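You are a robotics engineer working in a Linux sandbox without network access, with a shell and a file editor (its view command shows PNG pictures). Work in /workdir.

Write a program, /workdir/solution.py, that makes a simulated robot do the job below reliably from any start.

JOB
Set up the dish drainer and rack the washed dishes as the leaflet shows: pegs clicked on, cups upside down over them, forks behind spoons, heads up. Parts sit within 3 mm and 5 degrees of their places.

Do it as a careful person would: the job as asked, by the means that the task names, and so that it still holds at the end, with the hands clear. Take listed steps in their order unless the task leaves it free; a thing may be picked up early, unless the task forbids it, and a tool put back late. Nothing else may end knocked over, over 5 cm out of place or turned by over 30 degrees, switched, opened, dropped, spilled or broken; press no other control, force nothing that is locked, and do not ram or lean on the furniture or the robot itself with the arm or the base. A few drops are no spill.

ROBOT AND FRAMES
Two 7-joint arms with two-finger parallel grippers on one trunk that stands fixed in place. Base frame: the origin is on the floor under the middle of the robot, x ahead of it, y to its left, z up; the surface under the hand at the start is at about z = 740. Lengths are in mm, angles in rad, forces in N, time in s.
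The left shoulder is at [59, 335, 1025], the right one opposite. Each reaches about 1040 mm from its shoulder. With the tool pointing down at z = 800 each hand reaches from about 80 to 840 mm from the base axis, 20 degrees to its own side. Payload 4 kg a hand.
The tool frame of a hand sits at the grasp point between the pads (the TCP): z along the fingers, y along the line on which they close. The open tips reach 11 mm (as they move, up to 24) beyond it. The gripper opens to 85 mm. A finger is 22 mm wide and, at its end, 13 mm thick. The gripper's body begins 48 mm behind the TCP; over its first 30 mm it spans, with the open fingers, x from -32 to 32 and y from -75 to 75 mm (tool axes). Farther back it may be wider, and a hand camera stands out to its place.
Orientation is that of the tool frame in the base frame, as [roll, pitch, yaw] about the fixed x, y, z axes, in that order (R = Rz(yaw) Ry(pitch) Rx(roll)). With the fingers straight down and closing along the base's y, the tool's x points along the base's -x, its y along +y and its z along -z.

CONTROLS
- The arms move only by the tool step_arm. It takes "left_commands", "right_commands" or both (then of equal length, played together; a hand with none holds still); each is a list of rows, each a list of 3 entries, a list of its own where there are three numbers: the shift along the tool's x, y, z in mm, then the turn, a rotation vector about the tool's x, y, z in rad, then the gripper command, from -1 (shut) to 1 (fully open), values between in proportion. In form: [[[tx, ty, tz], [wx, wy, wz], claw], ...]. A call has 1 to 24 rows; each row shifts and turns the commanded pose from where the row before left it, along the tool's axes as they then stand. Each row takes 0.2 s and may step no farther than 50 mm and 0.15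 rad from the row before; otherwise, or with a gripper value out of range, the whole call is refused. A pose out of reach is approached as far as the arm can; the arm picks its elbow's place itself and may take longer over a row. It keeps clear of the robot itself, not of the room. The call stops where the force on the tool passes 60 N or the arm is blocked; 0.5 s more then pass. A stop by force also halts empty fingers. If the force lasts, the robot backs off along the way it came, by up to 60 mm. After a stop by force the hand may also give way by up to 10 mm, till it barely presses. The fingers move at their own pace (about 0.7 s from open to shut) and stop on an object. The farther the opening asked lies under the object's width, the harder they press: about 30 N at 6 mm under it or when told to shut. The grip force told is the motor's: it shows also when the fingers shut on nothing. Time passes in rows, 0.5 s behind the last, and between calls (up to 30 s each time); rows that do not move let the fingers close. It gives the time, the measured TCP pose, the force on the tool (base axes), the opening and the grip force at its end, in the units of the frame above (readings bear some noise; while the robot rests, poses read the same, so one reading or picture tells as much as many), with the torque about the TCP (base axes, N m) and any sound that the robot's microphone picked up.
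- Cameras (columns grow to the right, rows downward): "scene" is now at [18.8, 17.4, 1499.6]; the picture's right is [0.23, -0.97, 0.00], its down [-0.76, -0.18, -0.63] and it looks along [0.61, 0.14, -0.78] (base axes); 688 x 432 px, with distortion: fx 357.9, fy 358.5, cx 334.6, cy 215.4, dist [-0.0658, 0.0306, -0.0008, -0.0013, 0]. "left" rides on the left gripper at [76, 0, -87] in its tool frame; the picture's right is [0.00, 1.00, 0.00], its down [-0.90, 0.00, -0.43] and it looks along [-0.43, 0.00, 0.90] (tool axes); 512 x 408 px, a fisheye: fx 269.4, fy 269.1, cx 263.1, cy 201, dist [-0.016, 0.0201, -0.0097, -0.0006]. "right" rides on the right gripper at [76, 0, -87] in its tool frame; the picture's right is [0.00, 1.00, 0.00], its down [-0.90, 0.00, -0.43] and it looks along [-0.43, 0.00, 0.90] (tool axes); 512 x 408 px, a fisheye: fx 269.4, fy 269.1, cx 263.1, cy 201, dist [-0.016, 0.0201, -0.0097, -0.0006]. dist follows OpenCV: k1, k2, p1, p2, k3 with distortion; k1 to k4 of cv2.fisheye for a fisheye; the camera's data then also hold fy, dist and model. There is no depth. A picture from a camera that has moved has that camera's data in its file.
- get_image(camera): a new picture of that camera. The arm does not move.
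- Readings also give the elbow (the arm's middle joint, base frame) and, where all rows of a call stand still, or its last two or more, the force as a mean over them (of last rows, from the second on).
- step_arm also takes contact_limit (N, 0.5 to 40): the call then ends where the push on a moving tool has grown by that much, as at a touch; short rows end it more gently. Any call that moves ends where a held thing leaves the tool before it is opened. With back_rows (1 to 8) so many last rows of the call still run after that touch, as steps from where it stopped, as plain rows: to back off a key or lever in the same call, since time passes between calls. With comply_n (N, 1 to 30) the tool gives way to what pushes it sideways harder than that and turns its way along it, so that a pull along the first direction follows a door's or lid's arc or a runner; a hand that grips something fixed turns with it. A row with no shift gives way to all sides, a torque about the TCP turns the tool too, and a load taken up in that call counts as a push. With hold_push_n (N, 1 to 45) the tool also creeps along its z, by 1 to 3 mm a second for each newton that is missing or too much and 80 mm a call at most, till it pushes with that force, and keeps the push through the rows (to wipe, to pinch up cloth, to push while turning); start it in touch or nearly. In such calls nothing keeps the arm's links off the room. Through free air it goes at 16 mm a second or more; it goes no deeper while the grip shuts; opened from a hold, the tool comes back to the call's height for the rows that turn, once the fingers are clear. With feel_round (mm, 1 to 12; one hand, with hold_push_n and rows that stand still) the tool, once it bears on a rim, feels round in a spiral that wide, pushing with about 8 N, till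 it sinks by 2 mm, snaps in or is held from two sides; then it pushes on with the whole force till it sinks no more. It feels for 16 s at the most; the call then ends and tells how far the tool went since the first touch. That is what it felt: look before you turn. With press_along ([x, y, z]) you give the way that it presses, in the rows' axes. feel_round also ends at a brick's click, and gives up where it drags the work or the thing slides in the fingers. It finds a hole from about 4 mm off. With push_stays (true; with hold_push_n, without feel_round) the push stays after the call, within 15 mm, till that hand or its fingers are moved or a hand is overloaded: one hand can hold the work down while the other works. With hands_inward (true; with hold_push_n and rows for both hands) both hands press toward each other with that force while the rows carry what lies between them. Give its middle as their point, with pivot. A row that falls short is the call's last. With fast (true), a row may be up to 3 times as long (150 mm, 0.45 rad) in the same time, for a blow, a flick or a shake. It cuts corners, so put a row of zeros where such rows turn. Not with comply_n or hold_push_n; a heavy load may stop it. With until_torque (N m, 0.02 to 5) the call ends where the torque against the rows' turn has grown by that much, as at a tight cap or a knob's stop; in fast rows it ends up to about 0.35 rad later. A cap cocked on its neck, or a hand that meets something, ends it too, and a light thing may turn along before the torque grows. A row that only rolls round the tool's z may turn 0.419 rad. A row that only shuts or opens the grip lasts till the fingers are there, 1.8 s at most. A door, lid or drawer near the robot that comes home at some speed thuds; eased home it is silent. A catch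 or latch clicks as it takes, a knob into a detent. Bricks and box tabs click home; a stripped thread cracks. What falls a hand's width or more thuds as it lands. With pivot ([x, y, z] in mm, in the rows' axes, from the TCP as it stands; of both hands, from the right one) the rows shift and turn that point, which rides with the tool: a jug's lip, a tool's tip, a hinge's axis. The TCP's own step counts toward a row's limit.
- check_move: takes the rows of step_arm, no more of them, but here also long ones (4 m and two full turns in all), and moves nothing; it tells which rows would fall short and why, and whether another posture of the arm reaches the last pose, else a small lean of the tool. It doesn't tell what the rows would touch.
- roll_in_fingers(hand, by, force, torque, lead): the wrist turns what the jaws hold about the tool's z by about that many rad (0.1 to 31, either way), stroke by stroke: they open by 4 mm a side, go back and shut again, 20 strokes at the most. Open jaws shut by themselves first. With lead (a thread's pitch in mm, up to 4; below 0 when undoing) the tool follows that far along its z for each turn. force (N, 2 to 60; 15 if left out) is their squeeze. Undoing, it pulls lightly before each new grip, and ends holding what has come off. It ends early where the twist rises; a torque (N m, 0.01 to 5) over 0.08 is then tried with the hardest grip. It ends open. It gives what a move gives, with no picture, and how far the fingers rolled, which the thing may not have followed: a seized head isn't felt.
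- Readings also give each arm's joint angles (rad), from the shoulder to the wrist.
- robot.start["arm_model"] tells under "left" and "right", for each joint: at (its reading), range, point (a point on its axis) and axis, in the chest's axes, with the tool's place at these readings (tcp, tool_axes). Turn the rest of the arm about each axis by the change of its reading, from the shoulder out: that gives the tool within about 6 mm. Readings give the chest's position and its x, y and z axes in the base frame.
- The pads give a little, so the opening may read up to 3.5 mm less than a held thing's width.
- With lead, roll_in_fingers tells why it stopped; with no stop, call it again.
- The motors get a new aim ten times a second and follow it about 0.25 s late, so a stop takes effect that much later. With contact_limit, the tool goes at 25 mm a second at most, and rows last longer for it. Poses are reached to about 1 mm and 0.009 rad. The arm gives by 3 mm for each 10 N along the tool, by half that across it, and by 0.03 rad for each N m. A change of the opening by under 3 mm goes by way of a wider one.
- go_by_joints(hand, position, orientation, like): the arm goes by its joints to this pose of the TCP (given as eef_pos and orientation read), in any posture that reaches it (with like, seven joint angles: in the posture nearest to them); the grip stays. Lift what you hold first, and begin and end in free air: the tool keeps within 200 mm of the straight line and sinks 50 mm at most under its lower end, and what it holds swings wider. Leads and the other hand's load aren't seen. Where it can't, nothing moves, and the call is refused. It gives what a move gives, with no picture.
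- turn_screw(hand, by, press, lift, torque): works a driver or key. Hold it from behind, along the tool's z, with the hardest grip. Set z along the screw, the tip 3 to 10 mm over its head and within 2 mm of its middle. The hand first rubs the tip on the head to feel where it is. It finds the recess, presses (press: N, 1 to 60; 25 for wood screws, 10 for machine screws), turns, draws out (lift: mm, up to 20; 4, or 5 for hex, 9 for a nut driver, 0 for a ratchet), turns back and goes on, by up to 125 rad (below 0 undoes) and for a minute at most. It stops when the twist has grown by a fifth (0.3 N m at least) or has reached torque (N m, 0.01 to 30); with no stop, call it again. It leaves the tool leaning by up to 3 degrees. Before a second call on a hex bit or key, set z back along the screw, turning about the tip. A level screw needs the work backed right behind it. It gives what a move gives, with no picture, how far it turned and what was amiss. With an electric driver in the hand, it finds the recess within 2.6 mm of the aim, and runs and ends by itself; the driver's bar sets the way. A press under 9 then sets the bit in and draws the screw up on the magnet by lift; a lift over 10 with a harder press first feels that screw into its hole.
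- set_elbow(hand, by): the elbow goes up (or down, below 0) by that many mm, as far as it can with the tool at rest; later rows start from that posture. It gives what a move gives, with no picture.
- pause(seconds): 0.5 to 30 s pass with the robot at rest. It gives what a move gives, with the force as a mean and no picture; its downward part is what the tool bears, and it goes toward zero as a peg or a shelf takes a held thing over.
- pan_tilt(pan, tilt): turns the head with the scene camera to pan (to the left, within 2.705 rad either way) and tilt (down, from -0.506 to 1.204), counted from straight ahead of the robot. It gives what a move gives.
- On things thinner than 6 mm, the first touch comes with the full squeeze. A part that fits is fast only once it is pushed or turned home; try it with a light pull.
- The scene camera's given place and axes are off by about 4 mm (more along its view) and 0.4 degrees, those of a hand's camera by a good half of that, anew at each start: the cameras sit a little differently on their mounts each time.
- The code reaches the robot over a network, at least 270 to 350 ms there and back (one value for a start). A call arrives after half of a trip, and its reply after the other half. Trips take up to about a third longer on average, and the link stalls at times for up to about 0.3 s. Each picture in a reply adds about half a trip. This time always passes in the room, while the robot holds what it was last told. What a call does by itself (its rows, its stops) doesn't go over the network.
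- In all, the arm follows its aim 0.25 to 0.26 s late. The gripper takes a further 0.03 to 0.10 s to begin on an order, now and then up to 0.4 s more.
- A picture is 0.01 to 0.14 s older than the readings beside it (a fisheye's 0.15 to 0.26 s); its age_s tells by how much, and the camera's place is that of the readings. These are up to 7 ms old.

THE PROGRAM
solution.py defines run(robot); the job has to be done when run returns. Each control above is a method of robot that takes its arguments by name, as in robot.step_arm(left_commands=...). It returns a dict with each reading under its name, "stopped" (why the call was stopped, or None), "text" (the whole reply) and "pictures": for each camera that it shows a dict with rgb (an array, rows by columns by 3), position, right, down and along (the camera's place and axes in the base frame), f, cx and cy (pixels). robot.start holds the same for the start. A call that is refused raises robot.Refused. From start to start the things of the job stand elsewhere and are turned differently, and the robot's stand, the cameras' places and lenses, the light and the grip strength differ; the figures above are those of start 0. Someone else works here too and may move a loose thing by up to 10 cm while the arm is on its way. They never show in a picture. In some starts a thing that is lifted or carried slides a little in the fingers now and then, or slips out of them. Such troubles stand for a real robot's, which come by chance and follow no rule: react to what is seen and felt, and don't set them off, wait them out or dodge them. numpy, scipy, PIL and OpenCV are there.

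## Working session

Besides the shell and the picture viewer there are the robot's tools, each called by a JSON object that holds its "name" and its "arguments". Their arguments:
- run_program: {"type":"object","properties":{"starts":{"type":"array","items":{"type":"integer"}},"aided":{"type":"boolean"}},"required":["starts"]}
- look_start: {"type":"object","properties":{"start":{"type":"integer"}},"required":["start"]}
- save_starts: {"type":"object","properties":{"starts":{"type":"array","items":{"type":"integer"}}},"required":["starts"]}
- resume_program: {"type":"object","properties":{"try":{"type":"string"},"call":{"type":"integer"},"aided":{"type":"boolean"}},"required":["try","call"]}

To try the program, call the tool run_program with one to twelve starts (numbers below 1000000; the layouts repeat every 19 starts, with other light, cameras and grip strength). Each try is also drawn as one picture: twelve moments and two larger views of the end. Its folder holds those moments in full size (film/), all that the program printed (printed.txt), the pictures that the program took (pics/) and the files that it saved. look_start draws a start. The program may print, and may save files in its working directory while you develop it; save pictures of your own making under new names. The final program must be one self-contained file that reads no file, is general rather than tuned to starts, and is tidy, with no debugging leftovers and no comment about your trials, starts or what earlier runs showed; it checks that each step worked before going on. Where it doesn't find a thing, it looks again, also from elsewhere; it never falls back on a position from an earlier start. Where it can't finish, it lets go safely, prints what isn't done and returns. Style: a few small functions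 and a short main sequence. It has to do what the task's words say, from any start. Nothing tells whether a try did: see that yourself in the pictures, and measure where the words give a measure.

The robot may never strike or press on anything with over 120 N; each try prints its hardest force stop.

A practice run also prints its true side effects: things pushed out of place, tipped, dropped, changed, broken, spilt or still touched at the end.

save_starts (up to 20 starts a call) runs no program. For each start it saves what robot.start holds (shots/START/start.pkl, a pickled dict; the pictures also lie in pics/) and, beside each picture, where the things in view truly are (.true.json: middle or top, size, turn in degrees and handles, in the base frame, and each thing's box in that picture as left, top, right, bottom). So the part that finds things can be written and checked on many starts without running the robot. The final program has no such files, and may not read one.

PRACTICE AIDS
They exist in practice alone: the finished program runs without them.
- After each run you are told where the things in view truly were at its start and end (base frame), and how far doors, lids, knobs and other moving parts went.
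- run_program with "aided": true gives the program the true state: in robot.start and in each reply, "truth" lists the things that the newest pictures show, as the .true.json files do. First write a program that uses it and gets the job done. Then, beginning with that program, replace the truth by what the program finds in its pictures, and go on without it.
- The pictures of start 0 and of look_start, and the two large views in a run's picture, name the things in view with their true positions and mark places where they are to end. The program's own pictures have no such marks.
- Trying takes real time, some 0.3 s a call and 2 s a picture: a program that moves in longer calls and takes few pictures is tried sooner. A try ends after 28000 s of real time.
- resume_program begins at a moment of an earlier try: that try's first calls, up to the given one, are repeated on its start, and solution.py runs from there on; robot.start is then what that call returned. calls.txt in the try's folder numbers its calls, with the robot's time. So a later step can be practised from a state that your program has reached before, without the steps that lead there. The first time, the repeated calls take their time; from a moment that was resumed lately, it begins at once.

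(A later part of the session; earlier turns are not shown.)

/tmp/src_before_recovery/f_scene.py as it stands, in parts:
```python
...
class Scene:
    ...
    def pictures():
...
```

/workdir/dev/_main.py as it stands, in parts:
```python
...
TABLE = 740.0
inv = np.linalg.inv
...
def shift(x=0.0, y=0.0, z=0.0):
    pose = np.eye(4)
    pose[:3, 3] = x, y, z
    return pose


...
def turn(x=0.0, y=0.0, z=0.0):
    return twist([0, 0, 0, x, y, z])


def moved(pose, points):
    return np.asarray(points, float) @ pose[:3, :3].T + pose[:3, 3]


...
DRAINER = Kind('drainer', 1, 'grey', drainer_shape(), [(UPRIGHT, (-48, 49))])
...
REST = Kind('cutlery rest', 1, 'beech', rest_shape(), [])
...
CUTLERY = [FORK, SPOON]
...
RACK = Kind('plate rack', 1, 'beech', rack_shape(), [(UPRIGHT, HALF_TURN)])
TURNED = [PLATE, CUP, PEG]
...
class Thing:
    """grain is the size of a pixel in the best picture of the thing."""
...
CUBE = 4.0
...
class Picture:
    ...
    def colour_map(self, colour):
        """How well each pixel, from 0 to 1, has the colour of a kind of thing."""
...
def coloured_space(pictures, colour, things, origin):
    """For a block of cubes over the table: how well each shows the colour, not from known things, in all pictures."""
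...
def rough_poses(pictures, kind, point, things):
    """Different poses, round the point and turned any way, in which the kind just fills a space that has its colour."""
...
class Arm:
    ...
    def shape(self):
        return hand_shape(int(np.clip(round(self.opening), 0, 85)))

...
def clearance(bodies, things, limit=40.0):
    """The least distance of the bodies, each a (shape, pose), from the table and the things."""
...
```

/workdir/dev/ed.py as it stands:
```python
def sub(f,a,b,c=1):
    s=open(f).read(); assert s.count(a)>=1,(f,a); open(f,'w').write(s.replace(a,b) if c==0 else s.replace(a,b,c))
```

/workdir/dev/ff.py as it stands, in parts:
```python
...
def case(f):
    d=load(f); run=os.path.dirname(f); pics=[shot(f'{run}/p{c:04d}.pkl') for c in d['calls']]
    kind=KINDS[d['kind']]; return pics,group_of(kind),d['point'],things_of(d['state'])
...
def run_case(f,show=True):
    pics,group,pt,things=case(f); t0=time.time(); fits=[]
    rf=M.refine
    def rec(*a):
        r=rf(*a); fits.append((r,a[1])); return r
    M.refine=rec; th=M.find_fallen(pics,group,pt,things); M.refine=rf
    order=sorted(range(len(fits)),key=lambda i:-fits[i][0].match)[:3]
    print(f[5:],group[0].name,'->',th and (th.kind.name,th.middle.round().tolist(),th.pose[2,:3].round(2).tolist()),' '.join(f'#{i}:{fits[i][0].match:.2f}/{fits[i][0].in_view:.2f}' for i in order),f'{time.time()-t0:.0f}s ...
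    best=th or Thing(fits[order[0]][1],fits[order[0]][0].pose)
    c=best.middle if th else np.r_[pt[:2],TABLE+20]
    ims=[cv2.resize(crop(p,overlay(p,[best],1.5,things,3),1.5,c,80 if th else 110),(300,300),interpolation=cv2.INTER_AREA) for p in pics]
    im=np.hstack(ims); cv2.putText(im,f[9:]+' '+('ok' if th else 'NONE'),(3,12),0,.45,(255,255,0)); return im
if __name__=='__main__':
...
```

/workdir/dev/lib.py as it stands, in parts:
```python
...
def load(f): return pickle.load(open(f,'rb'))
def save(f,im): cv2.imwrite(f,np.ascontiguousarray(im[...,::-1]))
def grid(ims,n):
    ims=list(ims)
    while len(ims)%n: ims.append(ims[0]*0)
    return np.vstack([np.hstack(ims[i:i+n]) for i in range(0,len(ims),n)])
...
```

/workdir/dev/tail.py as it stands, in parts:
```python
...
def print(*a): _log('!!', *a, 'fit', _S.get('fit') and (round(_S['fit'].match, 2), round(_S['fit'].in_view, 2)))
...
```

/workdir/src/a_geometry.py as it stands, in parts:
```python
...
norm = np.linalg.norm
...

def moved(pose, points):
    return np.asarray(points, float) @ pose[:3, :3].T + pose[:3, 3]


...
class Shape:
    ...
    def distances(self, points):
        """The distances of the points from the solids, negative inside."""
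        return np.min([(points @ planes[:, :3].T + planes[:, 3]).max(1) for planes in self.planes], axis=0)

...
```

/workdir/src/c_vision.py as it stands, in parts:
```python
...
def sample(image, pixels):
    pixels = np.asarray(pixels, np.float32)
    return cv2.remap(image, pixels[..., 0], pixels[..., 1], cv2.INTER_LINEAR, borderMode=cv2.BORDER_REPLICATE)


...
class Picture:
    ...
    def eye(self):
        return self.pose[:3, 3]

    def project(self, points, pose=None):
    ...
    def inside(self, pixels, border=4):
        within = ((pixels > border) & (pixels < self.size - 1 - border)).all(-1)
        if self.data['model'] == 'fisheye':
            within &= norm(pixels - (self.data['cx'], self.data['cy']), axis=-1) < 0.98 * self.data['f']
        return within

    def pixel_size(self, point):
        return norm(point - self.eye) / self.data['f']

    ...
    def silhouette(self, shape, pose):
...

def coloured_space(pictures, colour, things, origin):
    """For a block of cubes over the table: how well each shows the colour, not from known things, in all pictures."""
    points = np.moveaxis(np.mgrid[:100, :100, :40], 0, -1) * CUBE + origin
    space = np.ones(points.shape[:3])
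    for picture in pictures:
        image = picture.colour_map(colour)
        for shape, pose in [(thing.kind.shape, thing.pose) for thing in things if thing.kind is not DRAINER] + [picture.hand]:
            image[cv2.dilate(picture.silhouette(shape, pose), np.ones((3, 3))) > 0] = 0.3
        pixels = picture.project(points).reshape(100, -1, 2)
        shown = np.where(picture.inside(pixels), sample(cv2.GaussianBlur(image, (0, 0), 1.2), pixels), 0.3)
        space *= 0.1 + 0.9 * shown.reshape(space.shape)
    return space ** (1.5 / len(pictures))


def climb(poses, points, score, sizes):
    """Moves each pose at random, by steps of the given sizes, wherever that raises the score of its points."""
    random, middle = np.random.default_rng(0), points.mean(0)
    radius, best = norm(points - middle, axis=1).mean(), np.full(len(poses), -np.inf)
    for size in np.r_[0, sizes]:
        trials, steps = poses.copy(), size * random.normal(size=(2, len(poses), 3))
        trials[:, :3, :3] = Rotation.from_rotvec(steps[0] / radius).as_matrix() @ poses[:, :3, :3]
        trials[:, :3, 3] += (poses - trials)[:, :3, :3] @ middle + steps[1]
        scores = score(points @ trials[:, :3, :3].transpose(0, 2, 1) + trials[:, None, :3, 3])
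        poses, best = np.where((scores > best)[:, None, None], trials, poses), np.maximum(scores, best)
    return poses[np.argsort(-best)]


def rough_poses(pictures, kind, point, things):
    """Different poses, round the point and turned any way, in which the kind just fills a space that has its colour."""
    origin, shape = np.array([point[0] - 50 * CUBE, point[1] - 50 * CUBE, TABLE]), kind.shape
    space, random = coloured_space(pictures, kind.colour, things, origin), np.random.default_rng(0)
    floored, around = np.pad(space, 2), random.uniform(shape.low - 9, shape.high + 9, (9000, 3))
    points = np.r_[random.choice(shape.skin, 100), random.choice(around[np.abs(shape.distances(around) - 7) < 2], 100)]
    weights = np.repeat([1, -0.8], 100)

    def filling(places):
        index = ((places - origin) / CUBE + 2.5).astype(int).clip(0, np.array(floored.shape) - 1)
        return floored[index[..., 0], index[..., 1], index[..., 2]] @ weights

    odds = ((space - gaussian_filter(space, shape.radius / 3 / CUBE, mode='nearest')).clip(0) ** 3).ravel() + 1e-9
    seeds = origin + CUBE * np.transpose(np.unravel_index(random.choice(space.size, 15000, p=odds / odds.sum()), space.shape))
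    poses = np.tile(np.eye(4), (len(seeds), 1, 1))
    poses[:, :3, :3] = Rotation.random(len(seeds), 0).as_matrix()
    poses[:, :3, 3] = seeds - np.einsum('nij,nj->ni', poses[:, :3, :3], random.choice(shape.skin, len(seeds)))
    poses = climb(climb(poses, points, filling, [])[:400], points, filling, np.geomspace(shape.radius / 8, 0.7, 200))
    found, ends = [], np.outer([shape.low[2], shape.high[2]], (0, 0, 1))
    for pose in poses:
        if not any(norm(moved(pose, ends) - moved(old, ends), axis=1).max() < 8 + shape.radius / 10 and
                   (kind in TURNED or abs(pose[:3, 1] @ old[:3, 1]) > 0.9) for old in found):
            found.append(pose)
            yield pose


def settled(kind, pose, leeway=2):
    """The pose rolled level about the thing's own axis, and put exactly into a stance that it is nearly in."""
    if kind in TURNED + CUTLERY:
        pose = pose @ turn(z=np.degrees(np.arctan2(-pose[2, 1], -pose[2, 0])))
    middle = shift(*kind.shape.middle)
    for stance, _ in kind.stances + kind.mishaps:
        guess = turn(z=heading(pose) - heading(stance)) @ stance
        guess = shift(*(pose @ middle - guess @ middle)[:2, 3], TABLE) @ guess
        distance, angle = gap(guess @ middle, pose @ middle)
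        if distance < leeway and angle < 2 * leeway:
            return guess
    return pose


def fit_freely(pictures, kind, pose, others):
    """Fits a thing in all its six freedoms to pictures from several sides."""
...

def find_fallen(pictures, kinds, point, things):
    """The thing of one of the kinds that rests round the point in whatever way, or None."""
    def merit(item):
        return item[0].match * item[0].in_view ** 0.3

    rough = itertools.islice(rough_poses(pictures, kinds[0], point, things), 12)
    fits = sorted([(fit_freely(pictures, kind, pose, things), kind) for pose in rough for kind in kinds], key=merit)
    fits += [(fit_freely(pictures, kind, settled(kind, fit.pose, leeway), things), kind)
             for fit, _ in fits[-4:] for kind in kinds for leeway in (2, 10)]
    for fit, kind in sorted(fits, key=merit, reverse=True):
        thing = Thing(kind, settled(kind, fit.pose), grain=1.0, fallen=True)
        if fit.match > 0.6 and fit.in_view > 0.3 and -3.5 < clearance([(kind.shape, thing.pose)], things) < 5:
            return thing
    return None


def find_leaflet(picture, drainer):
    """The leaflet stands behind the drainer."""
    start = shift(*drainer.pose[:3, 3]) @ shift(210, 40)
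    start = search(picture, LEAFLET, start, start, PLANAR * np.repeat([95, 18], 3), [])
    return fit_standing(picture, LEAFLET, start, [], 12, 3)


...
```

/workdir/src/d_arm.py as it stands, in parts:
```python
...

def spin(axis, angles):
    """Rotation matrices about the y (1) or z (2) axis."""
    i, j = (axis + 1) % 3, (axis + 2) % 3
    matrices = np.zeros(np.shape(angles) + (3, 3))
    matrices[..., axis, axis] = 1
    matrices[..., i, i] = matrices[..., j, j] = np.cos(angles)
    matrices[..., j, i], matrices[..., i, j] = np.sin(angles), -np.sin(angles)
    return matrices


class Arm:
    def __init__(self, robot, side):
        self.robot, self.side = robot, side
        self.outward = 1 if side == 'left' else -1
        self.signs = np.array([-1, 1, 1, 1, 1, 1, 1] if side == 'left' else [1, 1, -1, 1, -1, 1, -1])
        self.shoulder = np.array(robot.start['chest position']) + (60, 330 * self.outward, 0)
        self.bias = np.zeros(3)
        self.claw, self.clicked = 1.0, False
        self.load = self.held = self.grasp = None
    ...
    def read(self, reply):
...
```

View /workdir/out/a.png

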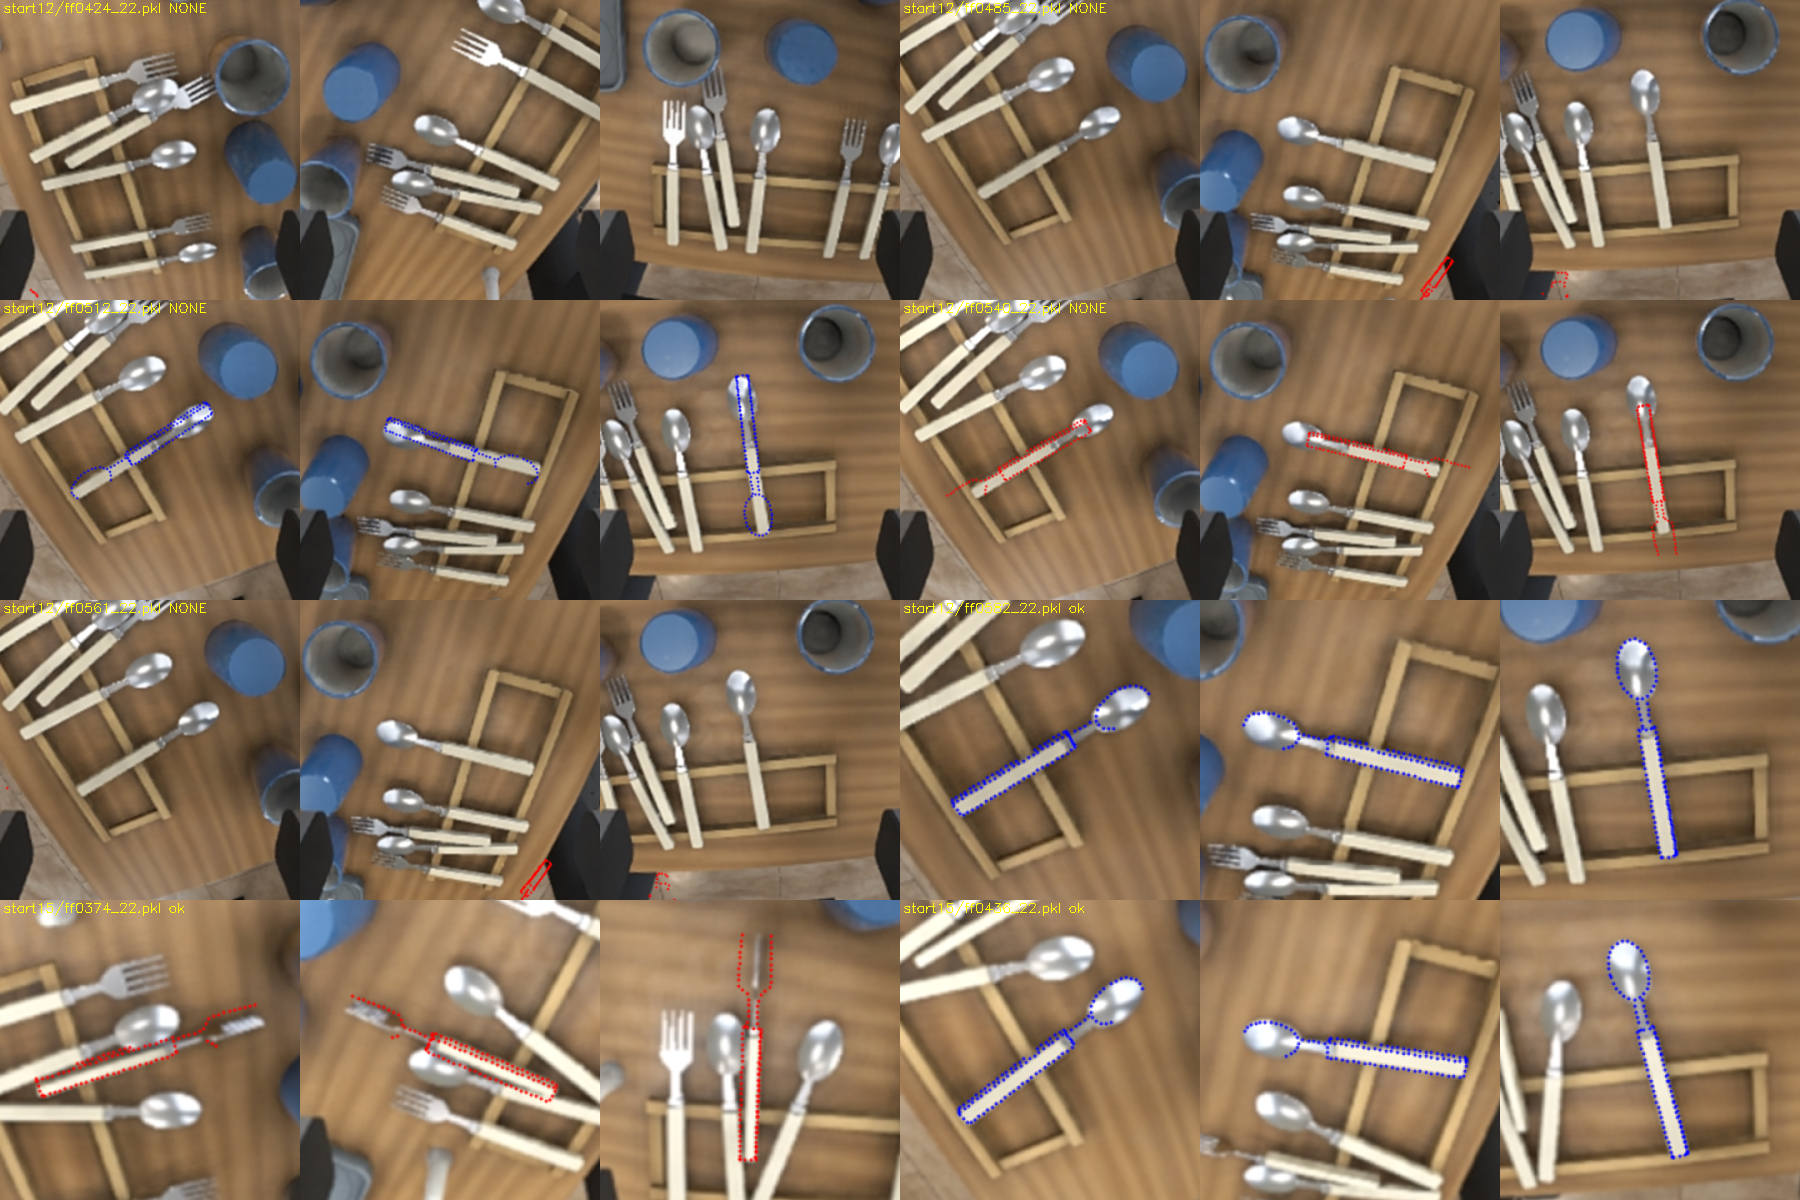

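```bash
cd /workdir && cat > /tmp/t.py <<'E'
import sys; sys.path.insert(0,'dev')
from ff import *
ims=[]
for f in ['runs/031_start12/ff0424_22.pkl','runs/031_start12/ff0485_22.pkl','runs/031_start12/ff0512_22.pkl']:
    pics,group,pt,things=case(f); kind=group[0]
    origin=np.array([pt[0]-200,pt[1]-200,TABLE]); sp=coloured_space(pics,kind.colour,things,origin)
    odds=(sp-gaussian_filter(sp,kind.shape.radius/3/CUBE,mode='nearest')).clip(0)**3
    a=cv2.resize(sp[:,:,:8].max(2),(408,408),interpolation=0); b=cv2.resize(odds.sum(2)/odds.sum(2).max(),(408,408),interpolation=0)
    a=np.dstack([a*255]*3).astype(np.uint8); b=np.dstack([b*255]*3).astype(np.uint8)
    for i,p in enumerate(itertools.islice(rough_poses(pics,kind,pt,things),12)):
        e=((moved(p,[[0,0,0],[0,0,155]])-origin)*1.02).astype(int); cv2.arrowedLine(b,tuple(e[0,1::-1]),tuple(e[1,1::-1]),(255,0,0) if i<3 else (0,255,0),1,tipLength=.05)
    m=[np.dstack([p.colour_map('pale')*255]*3).astype(np.uint8)[:,52:460] for p in pics[:2]]
    ims+=[np.hstack([a,b]+m)]
save('out/a.png',np.vstack(ims))
E
python /tmp/t.py
```

```text
(no output)
```

View /workdir/out/a.png

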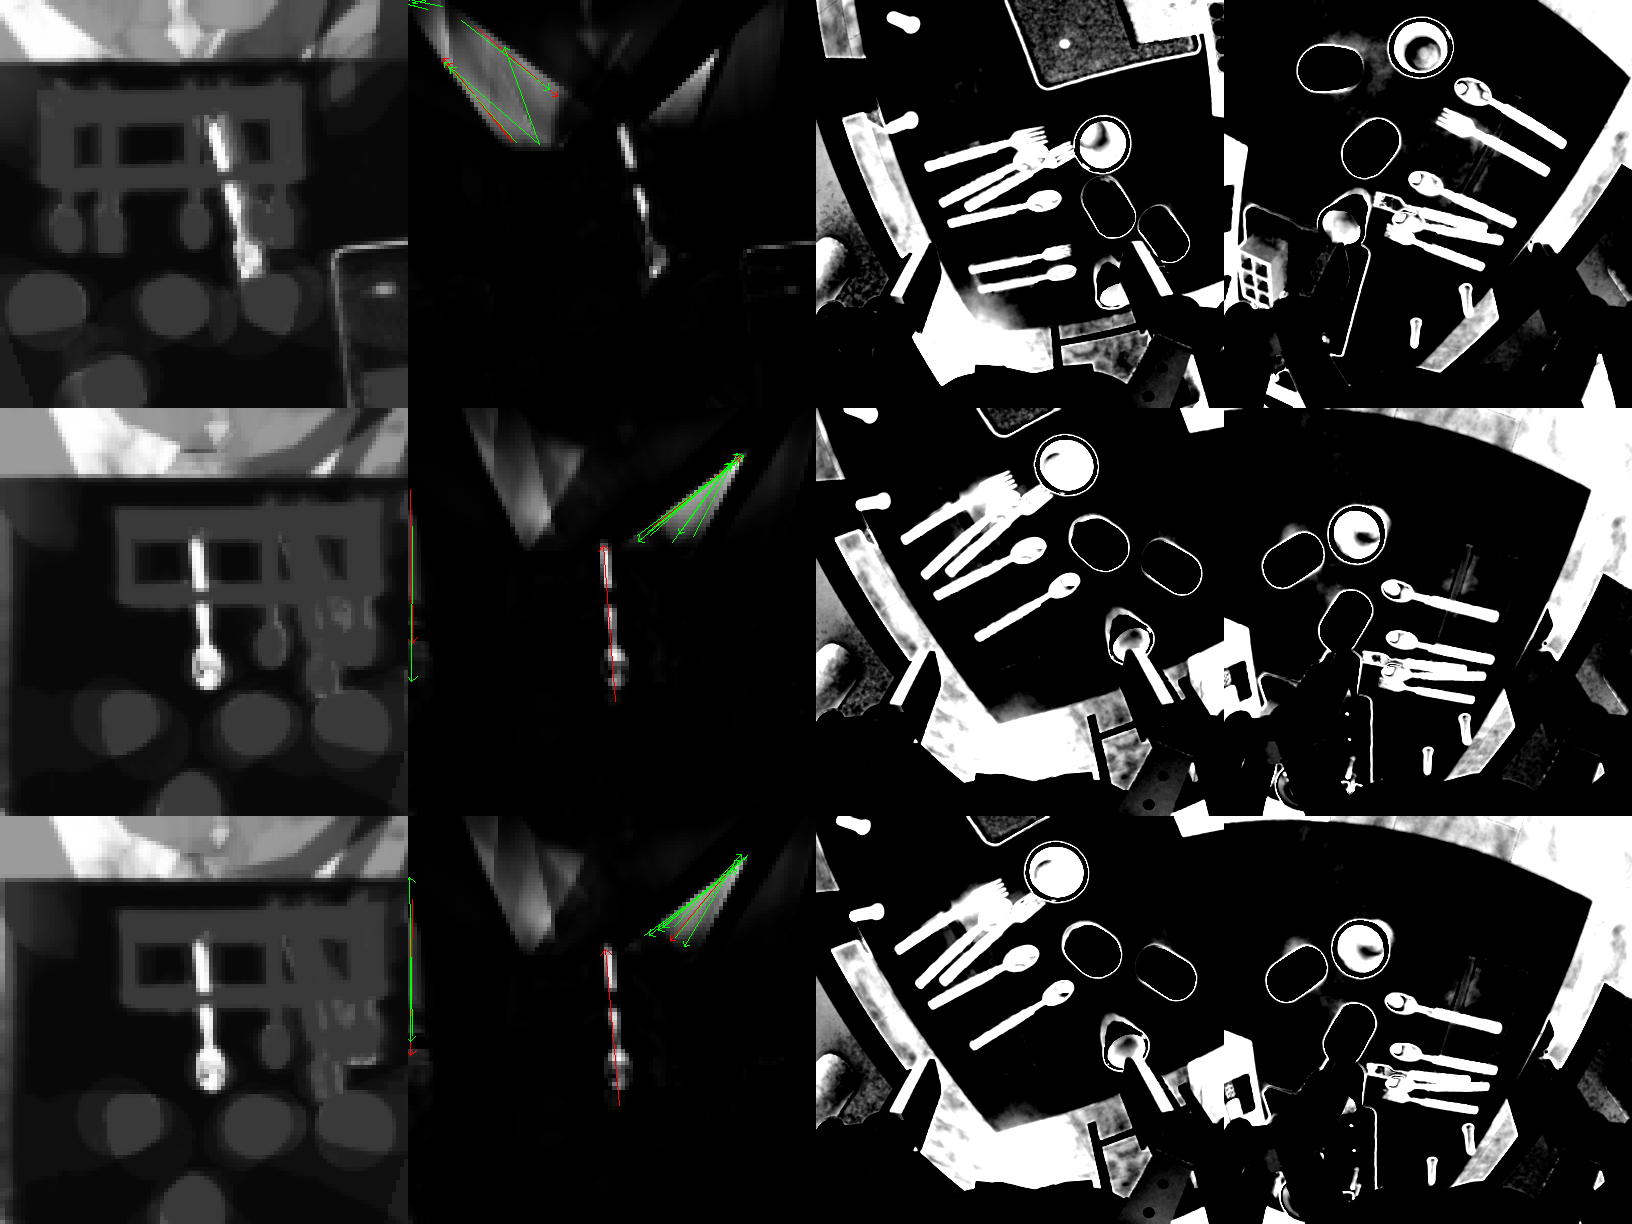

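```bash
cd /workdir && cp -r src /tmp/src_before_finder && python - <<'E'
import sys; sys.path.insert(0,'dev')
s=open('src/c_vision.py').read()
a=s.index('def coloured_space'); b=s.index('def climb(')
s=s[:a]+'''def coloured_space(pictures, kind, things, origin):
    """For a block of cubes over the table: how well each shows the kind's colour in all pictures.
    Known things, and patches too broad for the kind, count neither for nor against it."""
    points = np.moveaxis(np.mgrid[:100, :100, :40], 0, -1) * CUBE + origin
    space = np.ones(points.shape[:3])
    bodies = [(thing.kind.shape, thing.pose) for thing in things
              if thing.kind is not DRAINER and (thing.kind is not REST or kind is RACK)]
    for picture in pictures:
        image = picture.colour_map(kind.colour)
        breadth = int((np.median(kind.shape.high - kind.shape.low) + 20) * 1.3 / picture.pixel_size(points[50, 50, 0]))
        unknown = cv2.morphologyEx(np.uint8(image > 0.4), cv2.MORPH_OPEN, np.ones((breadth | 1, breadth | 1)))
        for shape, pose in bodies + [picture.hand]:
            unknown |= picture.silhouette(shape, pose)
        image[cv2.dilate(unknown, np.ones((3, 3))) > 0] = 0.3
        pixels = picture.project(points).reshape(100, -1, 2)
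        shown = np.where(picture.inside(pixels), sample(cv2.GaussianBlur(image, (0, 0), 1.2), pixels), 0.3)
        space *= 0.1 + 0.9 * shown.reshape(space.shape)
    return space ** (1.5 / len(pictures))


'''+s[b:]
a=s.index('def rough_poses'); b=s.index('def settled(')
s=s[:a]+'''def random_turns(kind, count, random):
    """Rotations for a thing that has fallen: most of them near a stance, with any heading, the others any way."""
    stances = random.choice([stance[:3, :3] for stance, _ in kind.stances + kind.mishaps], count)
    tilts = random.normal(size=(count, 3)) * random.choice([0.1, 0.25, 2], (count, 1))
    return spin(2, random.uniform(0, 2 * np.pi, count)) @ Rotation.from_rotvec(tilts).as_matrix() @ stances


def rough_poses(pictures, kind, point, things):
    """Different poses round the point in which the kind just fills a space that has its colour."""
    origin, shape = np.array([point[0] - 50 * CUBE, point[1] - 50 * CUBE, TABLE]), kind.shape
    space, random = coloured_space(pictures, kind, things, origin), np.random.default_rng(0)
    floored, around = np.pad(space, [(0, 0), (0, 0), (1, 0)]), random.uniform(shape.low - 9, shape.high + 9, (9000, 3))
    points = np.r_[random.choice(shape.skin, 100), random.choice(around[np.abs(shape.distances(around) - 7) < 2], 100)]
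    weights = np.repeat([0.01, -0.008], 100)

    def filling(places):
        index = ((places - origin) / CUBE + (0.5, 0.5, 1.5)).astype(int).clip(0, np.array(floored.shape) - 1)
        hover = np.abs(places[:, :100, 2].min(1) - TABLE)
        return floored[index[..., 0], index[..., 1], index[..., 2]] @ weights - 0.002 * hover

    odds = (space - gaussian_filter(space, shape.radius / 3 / CUBE, mode='nearest')).clip(0) ** 3
    odds = (odds * np.exp(-np.arange(40) * CUBE / shape.radius)).ravel() + 1e-9
    seeds = origin + CUBE * np.transpose(np.unravel_index(random.choice(space.size, 15000, p=odds / odds.sum()), space.shape))
    poses = np.tile(np.eye(4), (len(seeds), 1, 1))
    poses[:, :3, :3] = random_turns(kind, len(seeds), random)
    poses[:, :3, 3] = seeds - np.einsum('nij,nj->ni', poses[:, :3, :3], random.choice(shape.skin, len(seeds)))
    poses = climb(climb(poses, points, filling, [])[:400], points, filling, np.geomspace(shape.radius / 8, 0.7, 200))
    found, ends = [], np.outer([shape.low[2], shape.high[2]], (0, 0, 1))
    for pose in poses:
        if not any(norm(moved(pose, ends) - moved(old, ends), axis=1).max() < 8 + shape.radius / 10 and
                   (kind in TURNED + CUTLERY or abs(pose[:3, 1] @ old[:3, 1]) > 0.9) for old in found):
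            found.append(pose)
            yield pose


'''+s[b:]
open('src/c_vision.py','w').write(s)
d=open('src/d_arm.py').read(); a=d.index('def spin('); b=d.index('class Arm:')
sp=d[a:b]; open('src/d_arm.py','w').write(d[:a]+d[b:])
from ed import sub
sub('src/a_geometry.py','def moved(pose, points):',sp+'def moved(pose, points):')
E
sed -i 's/coloured_space(pics,kind.colour,/coloured_space(pics,kind,/' /tmp/t.py; python /tmp/t.py
```

```text
(no output)
```

View /workdir/out/a.png

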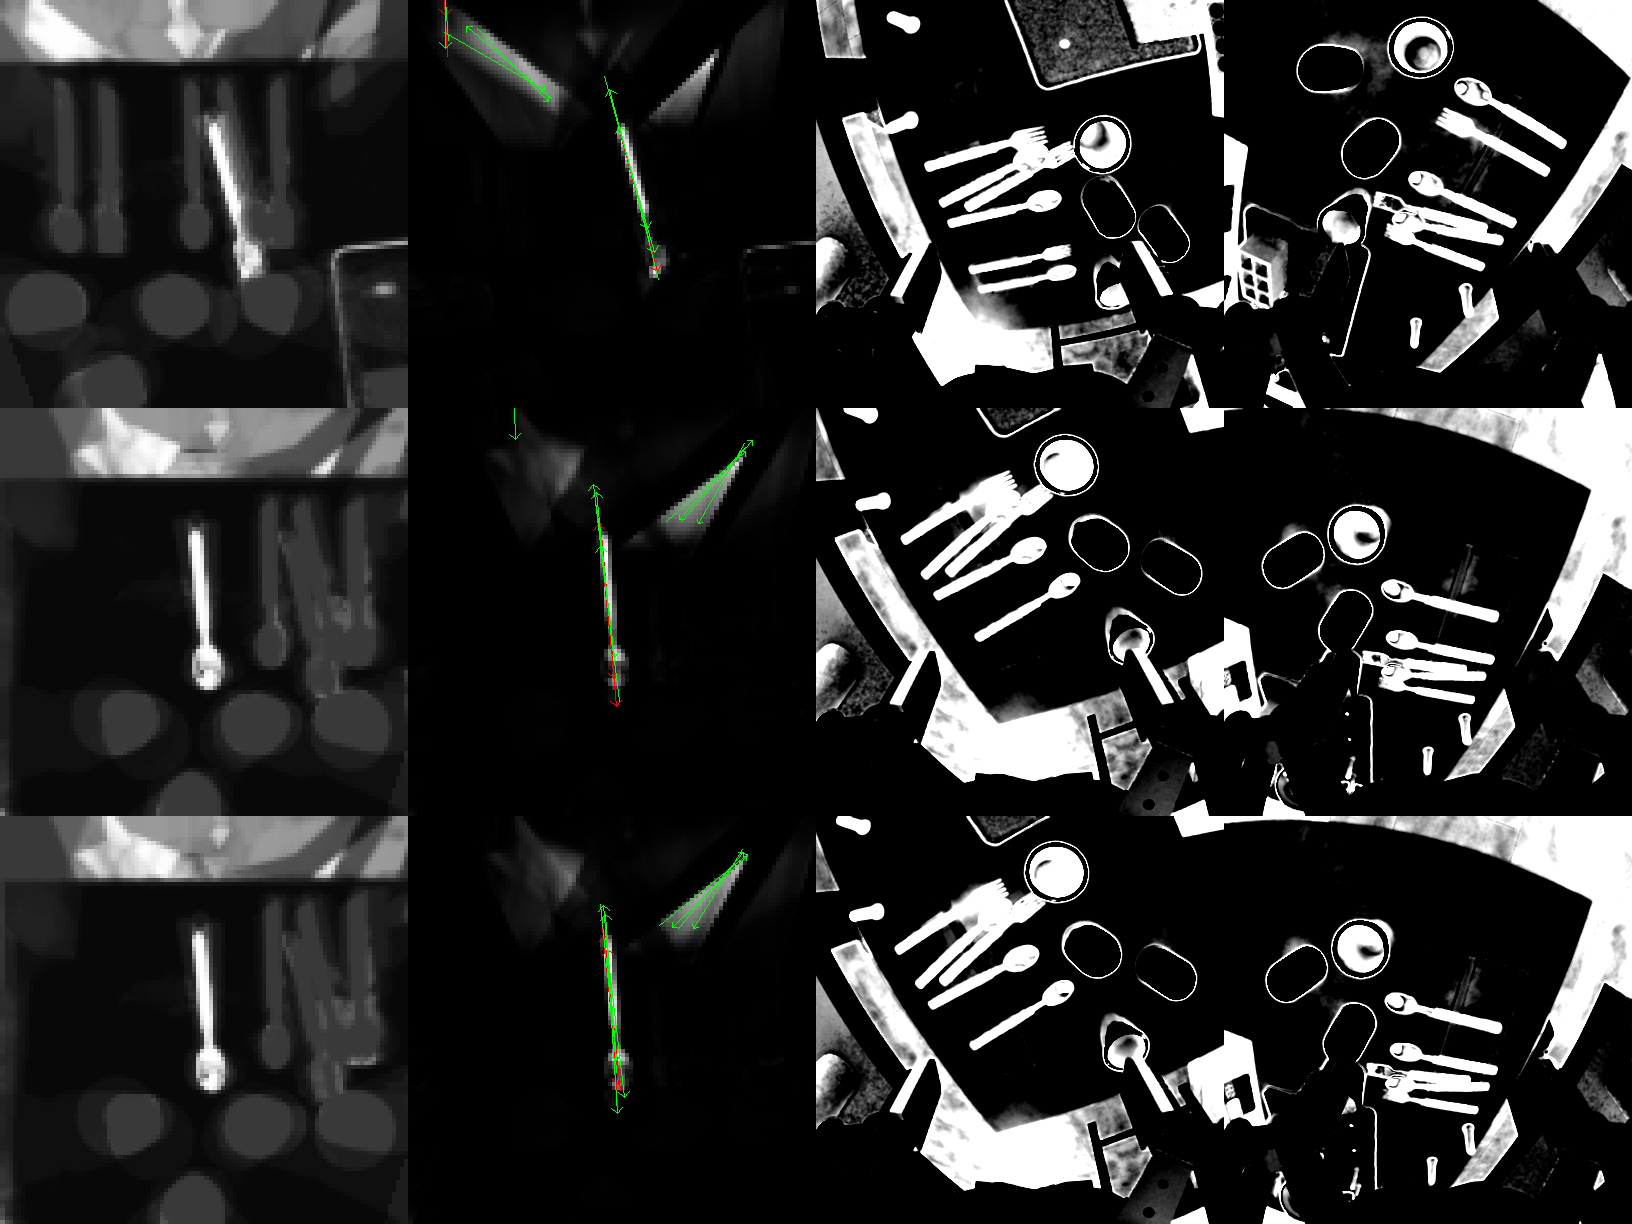

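```bash
cd /workdir && python - <<'E'
import sys; sys.path.insert(0,'dev')
from ed import sub
sub('src/c_vision.py','''    """The pose rolled level about the thing's own axis, and put exactly into a stance that it is nearly in."""
    if kind in TURNED + CUTLERY:
        pose = pose @ turn(z=np.degrees(np.arctan2(-pose[2, 1], -pose[2, 0])))
''','''    """The pose rolled level (or on edge) about the thing's own axis, and put exactly into a stance that it is nearly in."""
    if kind in TURNED or kind in CUTLERY and abs(pose[2, 2]) < 0.8:
        roll = np.degrees(np.arctan2(-pose[2, 1], -pose[2, 0]))
        pose = pose @ turn(z=roll + 90 * (kind in CUTLERY and abs(roll % 180 - 90) < 20))
''')
s=open('src/c_vision.py').read()
a=s.index('def find_fallen'); b=s.index('def find_leaflet')
s=s[:a]+'''def variants(kind, pose):
    """Poses that a fit may be a misreading of: in a stance near it, end for end, rolled over or slid along."""
    middle = shift(*kind.shape.middle)
    changes = [turn(x=180), shift(z=8), shift(z=-8)] + [turn(z=90)] * (kind in CUTLERY)
    return [settled(kind, pose, 10)] + [pose @ middle @ change @ inv(middle) for change in changes]


def find_fallen(pictures, kinds, point, things):
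    """The thing of one of the kinds that rests round the point in whatever way, or None."""
    poses, found = itertools.islice(rough_poses(pictures, kinds[0], point, things), 10), []
    for count in (2, 1, 0):
        for pose, kind in itertools.product(poses, kinds):
            fit = fit_freely(pictures, kind, pose, things)
            if fit.in_view > 0.3 and -4.5 < clearance([(kind.shape, settled(kind, fit.pose))], things) < 5:
                found.append((fit.match * fit.in_view ** 0.3, fit, kind))
        found.sort(key=lambda item: -item[0])
        poses = [pose for _, fit, kind in found[:count] for pose in variants(kind, fit.pose)]
    return next((Thing(kind, settled(kind, fit.pose), grain=1.0, fallen=True) for _, fit, kind in found if fit.match > 0.6), None)


'''+s[b:]
open('src/c_vision.py','w').write(s)
E
cat > dev/ffb.py <<'E'
"""benchmark: python dev/ffb.py TAG kind,kind [runs glob] -> out/TAG.png, uses 2 procs"""
from ff import *
import multiprocessing as mp
if __name__=='__main__':
    kinds=sys.argv[2].split(','); fs=[f for g in (sys.argv[3:] or ['runs/0*/ff*']) for f in sorted(glob.glob(g)) if load(f)['kind'].split()[-1] in kinds]
    print(len(fs))
    with mp.Pool(2) as P: ims=P.map(run_case,fs,1)
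    ims=[cv2.resize(i,(600,200),interpolation=cv2.INTER_AREA) for i in ims]
    for k in range(0,len(ims),18): save(f'out/{sys.argv[1]}{k//18 or ""}.png',grid(ims[k:k+18],3))
E
sed -i "s/(3,12),0,.45,(255,255,0))/(3,18),0,.7,(255,255,0),2)/" dev/ff.py
OMP_NUM_THREADS=1 python dev/ffb.py a fork | sort | cut -c1-170
```

```text
023_start4/ff0102_21.pkl fork -> ('fork', [484.0, 10.0, 771.0], [0.0, 1.0, 0.1]) #2:0.87/0.64 #36:0.86/0.64 #37:0.86/0.63 21s
023_start4/ff0170_19.pkl fork -> ('fork', [461.0, -248.0, 758.0], [-1.0, 0.0, 0.0]) #40:0.89/0.86 #46:0.89/0.86 #44:0.89/0.86 19s
023_start4/ff0311_14.pkl fork -> ('spoon', [439.0, -239.0, 758.0], [-1.0, 0.0, 0.0]) #41:0.91/0.81 #21:0.91/0.81 #45:0.91/0.81 22s
023_start9/ff0123_21.pkl fork -> ('fork', [464.0, -248.0, 753.0], [-0.99, -0.0, -0.15]) #44:0.84/0.98 #24:0.84/0.98 #34:0.84/0.98 20s
023_start9/ff0212_17.pkl fork -> ('spoon', [451.0, -362.0, 758.0], [-1.0, 0.0, 0.0]) #27:0.79/0.98 #31:0.79/0.99 #47:0.79/0.98 21s
023_start9/ff0218_17.pkl fork -> ('fork', [464.0, -249.0, 754.0], [-0.99, 0.0, -0.16]) #12:0.84/0.98 #26:0.84/0.98 #46:0.84/0.98 22s
023_start9/ff0364_12.pkl fork -> ('fork', [464.0, -248.0, 753.0], [-0.99, 0.0, -0.15]) #40:0.89/0.97 #30:0.89/0.97 #6:0.89/0.97 22s
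024_start5/ff0417_22.pkl fork -> ('fork', [398.0, -294.0, 758.0], [-1.0, 0.0, 0.0]) #46:0.84/0.96 #24:0.84/0.96 #30:0.84/0.96 24s
024_start5/ff0529_22.pkl fork -> ('spoon', [384.0, -343.0, 755.0], [-0.99, 0.0, 0.15]) #39:0.84/0.96 #47:0.84/0.96 #41:0.84/0.96 20s
029_start8/ff0390_22.pkl fork -> ('spoon', [553.0, -235.0, 758.0], [-1.0, 0.0, 0.0]) #47:0.81/0.96 #45:0.81/0.96 #39:0.81/0.96 23s
030_start4/ff0435_22.pkl fork -> ('fork', [474.0, -344.0, 758.0], [-1.0, 0.0, 0.0]) #6:0.83/0.97 #34:0.83/0.97 #36:0.83/0.97 22s
031_start12/ff0424_22.pkl fork -> ('fork', [440.0, -255.0, 753.0], [-0.99, 0.0, -0.15]) #34:0.82/0.92 #44:0.82/0.92 #36:0.82/0.92 22s
031_start12/ff0485_22.pkl fork -> ('spoon', [431.0, -360.0, 754.0], [-0.98, -0.0, -0.18]) #21:0.82/0.98 #37:0.82/0.98 #35:0.82/0.98 24s
031_start12/ff0512_22.pkl fork -> ('spoon', [431.0, -360.0, 754.0], [-0.98, -0.0, -0.18]) #1:0.82/0.97 #31:0.82/0.97 #27:0.82/0.97 23s
031_start12/ff0540_22.pkl fork -> ('spoon', [431.0, -360.0, 754.0], [-0.98, 0.0, -0.18]) #45:0.82/0.97 #47:0.82/0.97 #21:0.82/0.97 24s
031_start12/ff0561_22.pkl fork -> ('spoon', [431.0, -361.0, 754.0], [-0.98, 0.0, -0.19]) #41:0.80/0.97 #31:0.80/0.97 #45:0.80/0.97 24s
031_start12/ff0582_22.pkl fork -> ('spoon', [431.0, -360.0, 754.0], [-0.99, -0.0, -0.17]) #31:0.81/0.96 #21:0.81/0.96 #25:0.81/0.96 23s
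031_start15/ff0374_22.pkl fork -> ('fork', [435.0, -270.0, 757.0], [0.0, 1.0, -0.05]) #34:0.86/0.95 #14:0.85/0.95 #24:0.85/0.95 24s
031_start15/ff0436_22.pkl fork -> ('spoon', [405.0, -371.0, 754.0], [-0.98, 0.0, -0.19]) #11:0.82/0.97 #21:0.82/0.97 #41:0.82/0.97 22s
19
```

```bash
cd /workdir && mkdir -p /tmp/oldff && (cd runs/031_start10; ls ff0[1-3]* | xargs -I{} mv {} /tmp/oldff/10_{}); (cd runs/031_start11; for f in ff0249* ff0290* ff0328* ff0599* ff0681* ff0794* ff0837* ff0890* ff0933* ff1[0-2]*_2[01].pkl; do mv $f /tmp/oldff/11_$f; done) 2>/dev/null; time OMP_NUM_THREADS=1 python dev/ffb.py b peg,cup,plate,holder,rack | sort | cut -c1-150 | sed 's/\.0,/,/g; s/\.0\]/]/g; s/.pkl//; s/#[0-9]*:[0-9./]* #[0-9]*:[0-9./]* \([0-9]*s\)$/\1/'
```

```text
Still running in the background as job /tmp/bash_jobs.1000/66ece93a5ba4 (pid 9508).
```

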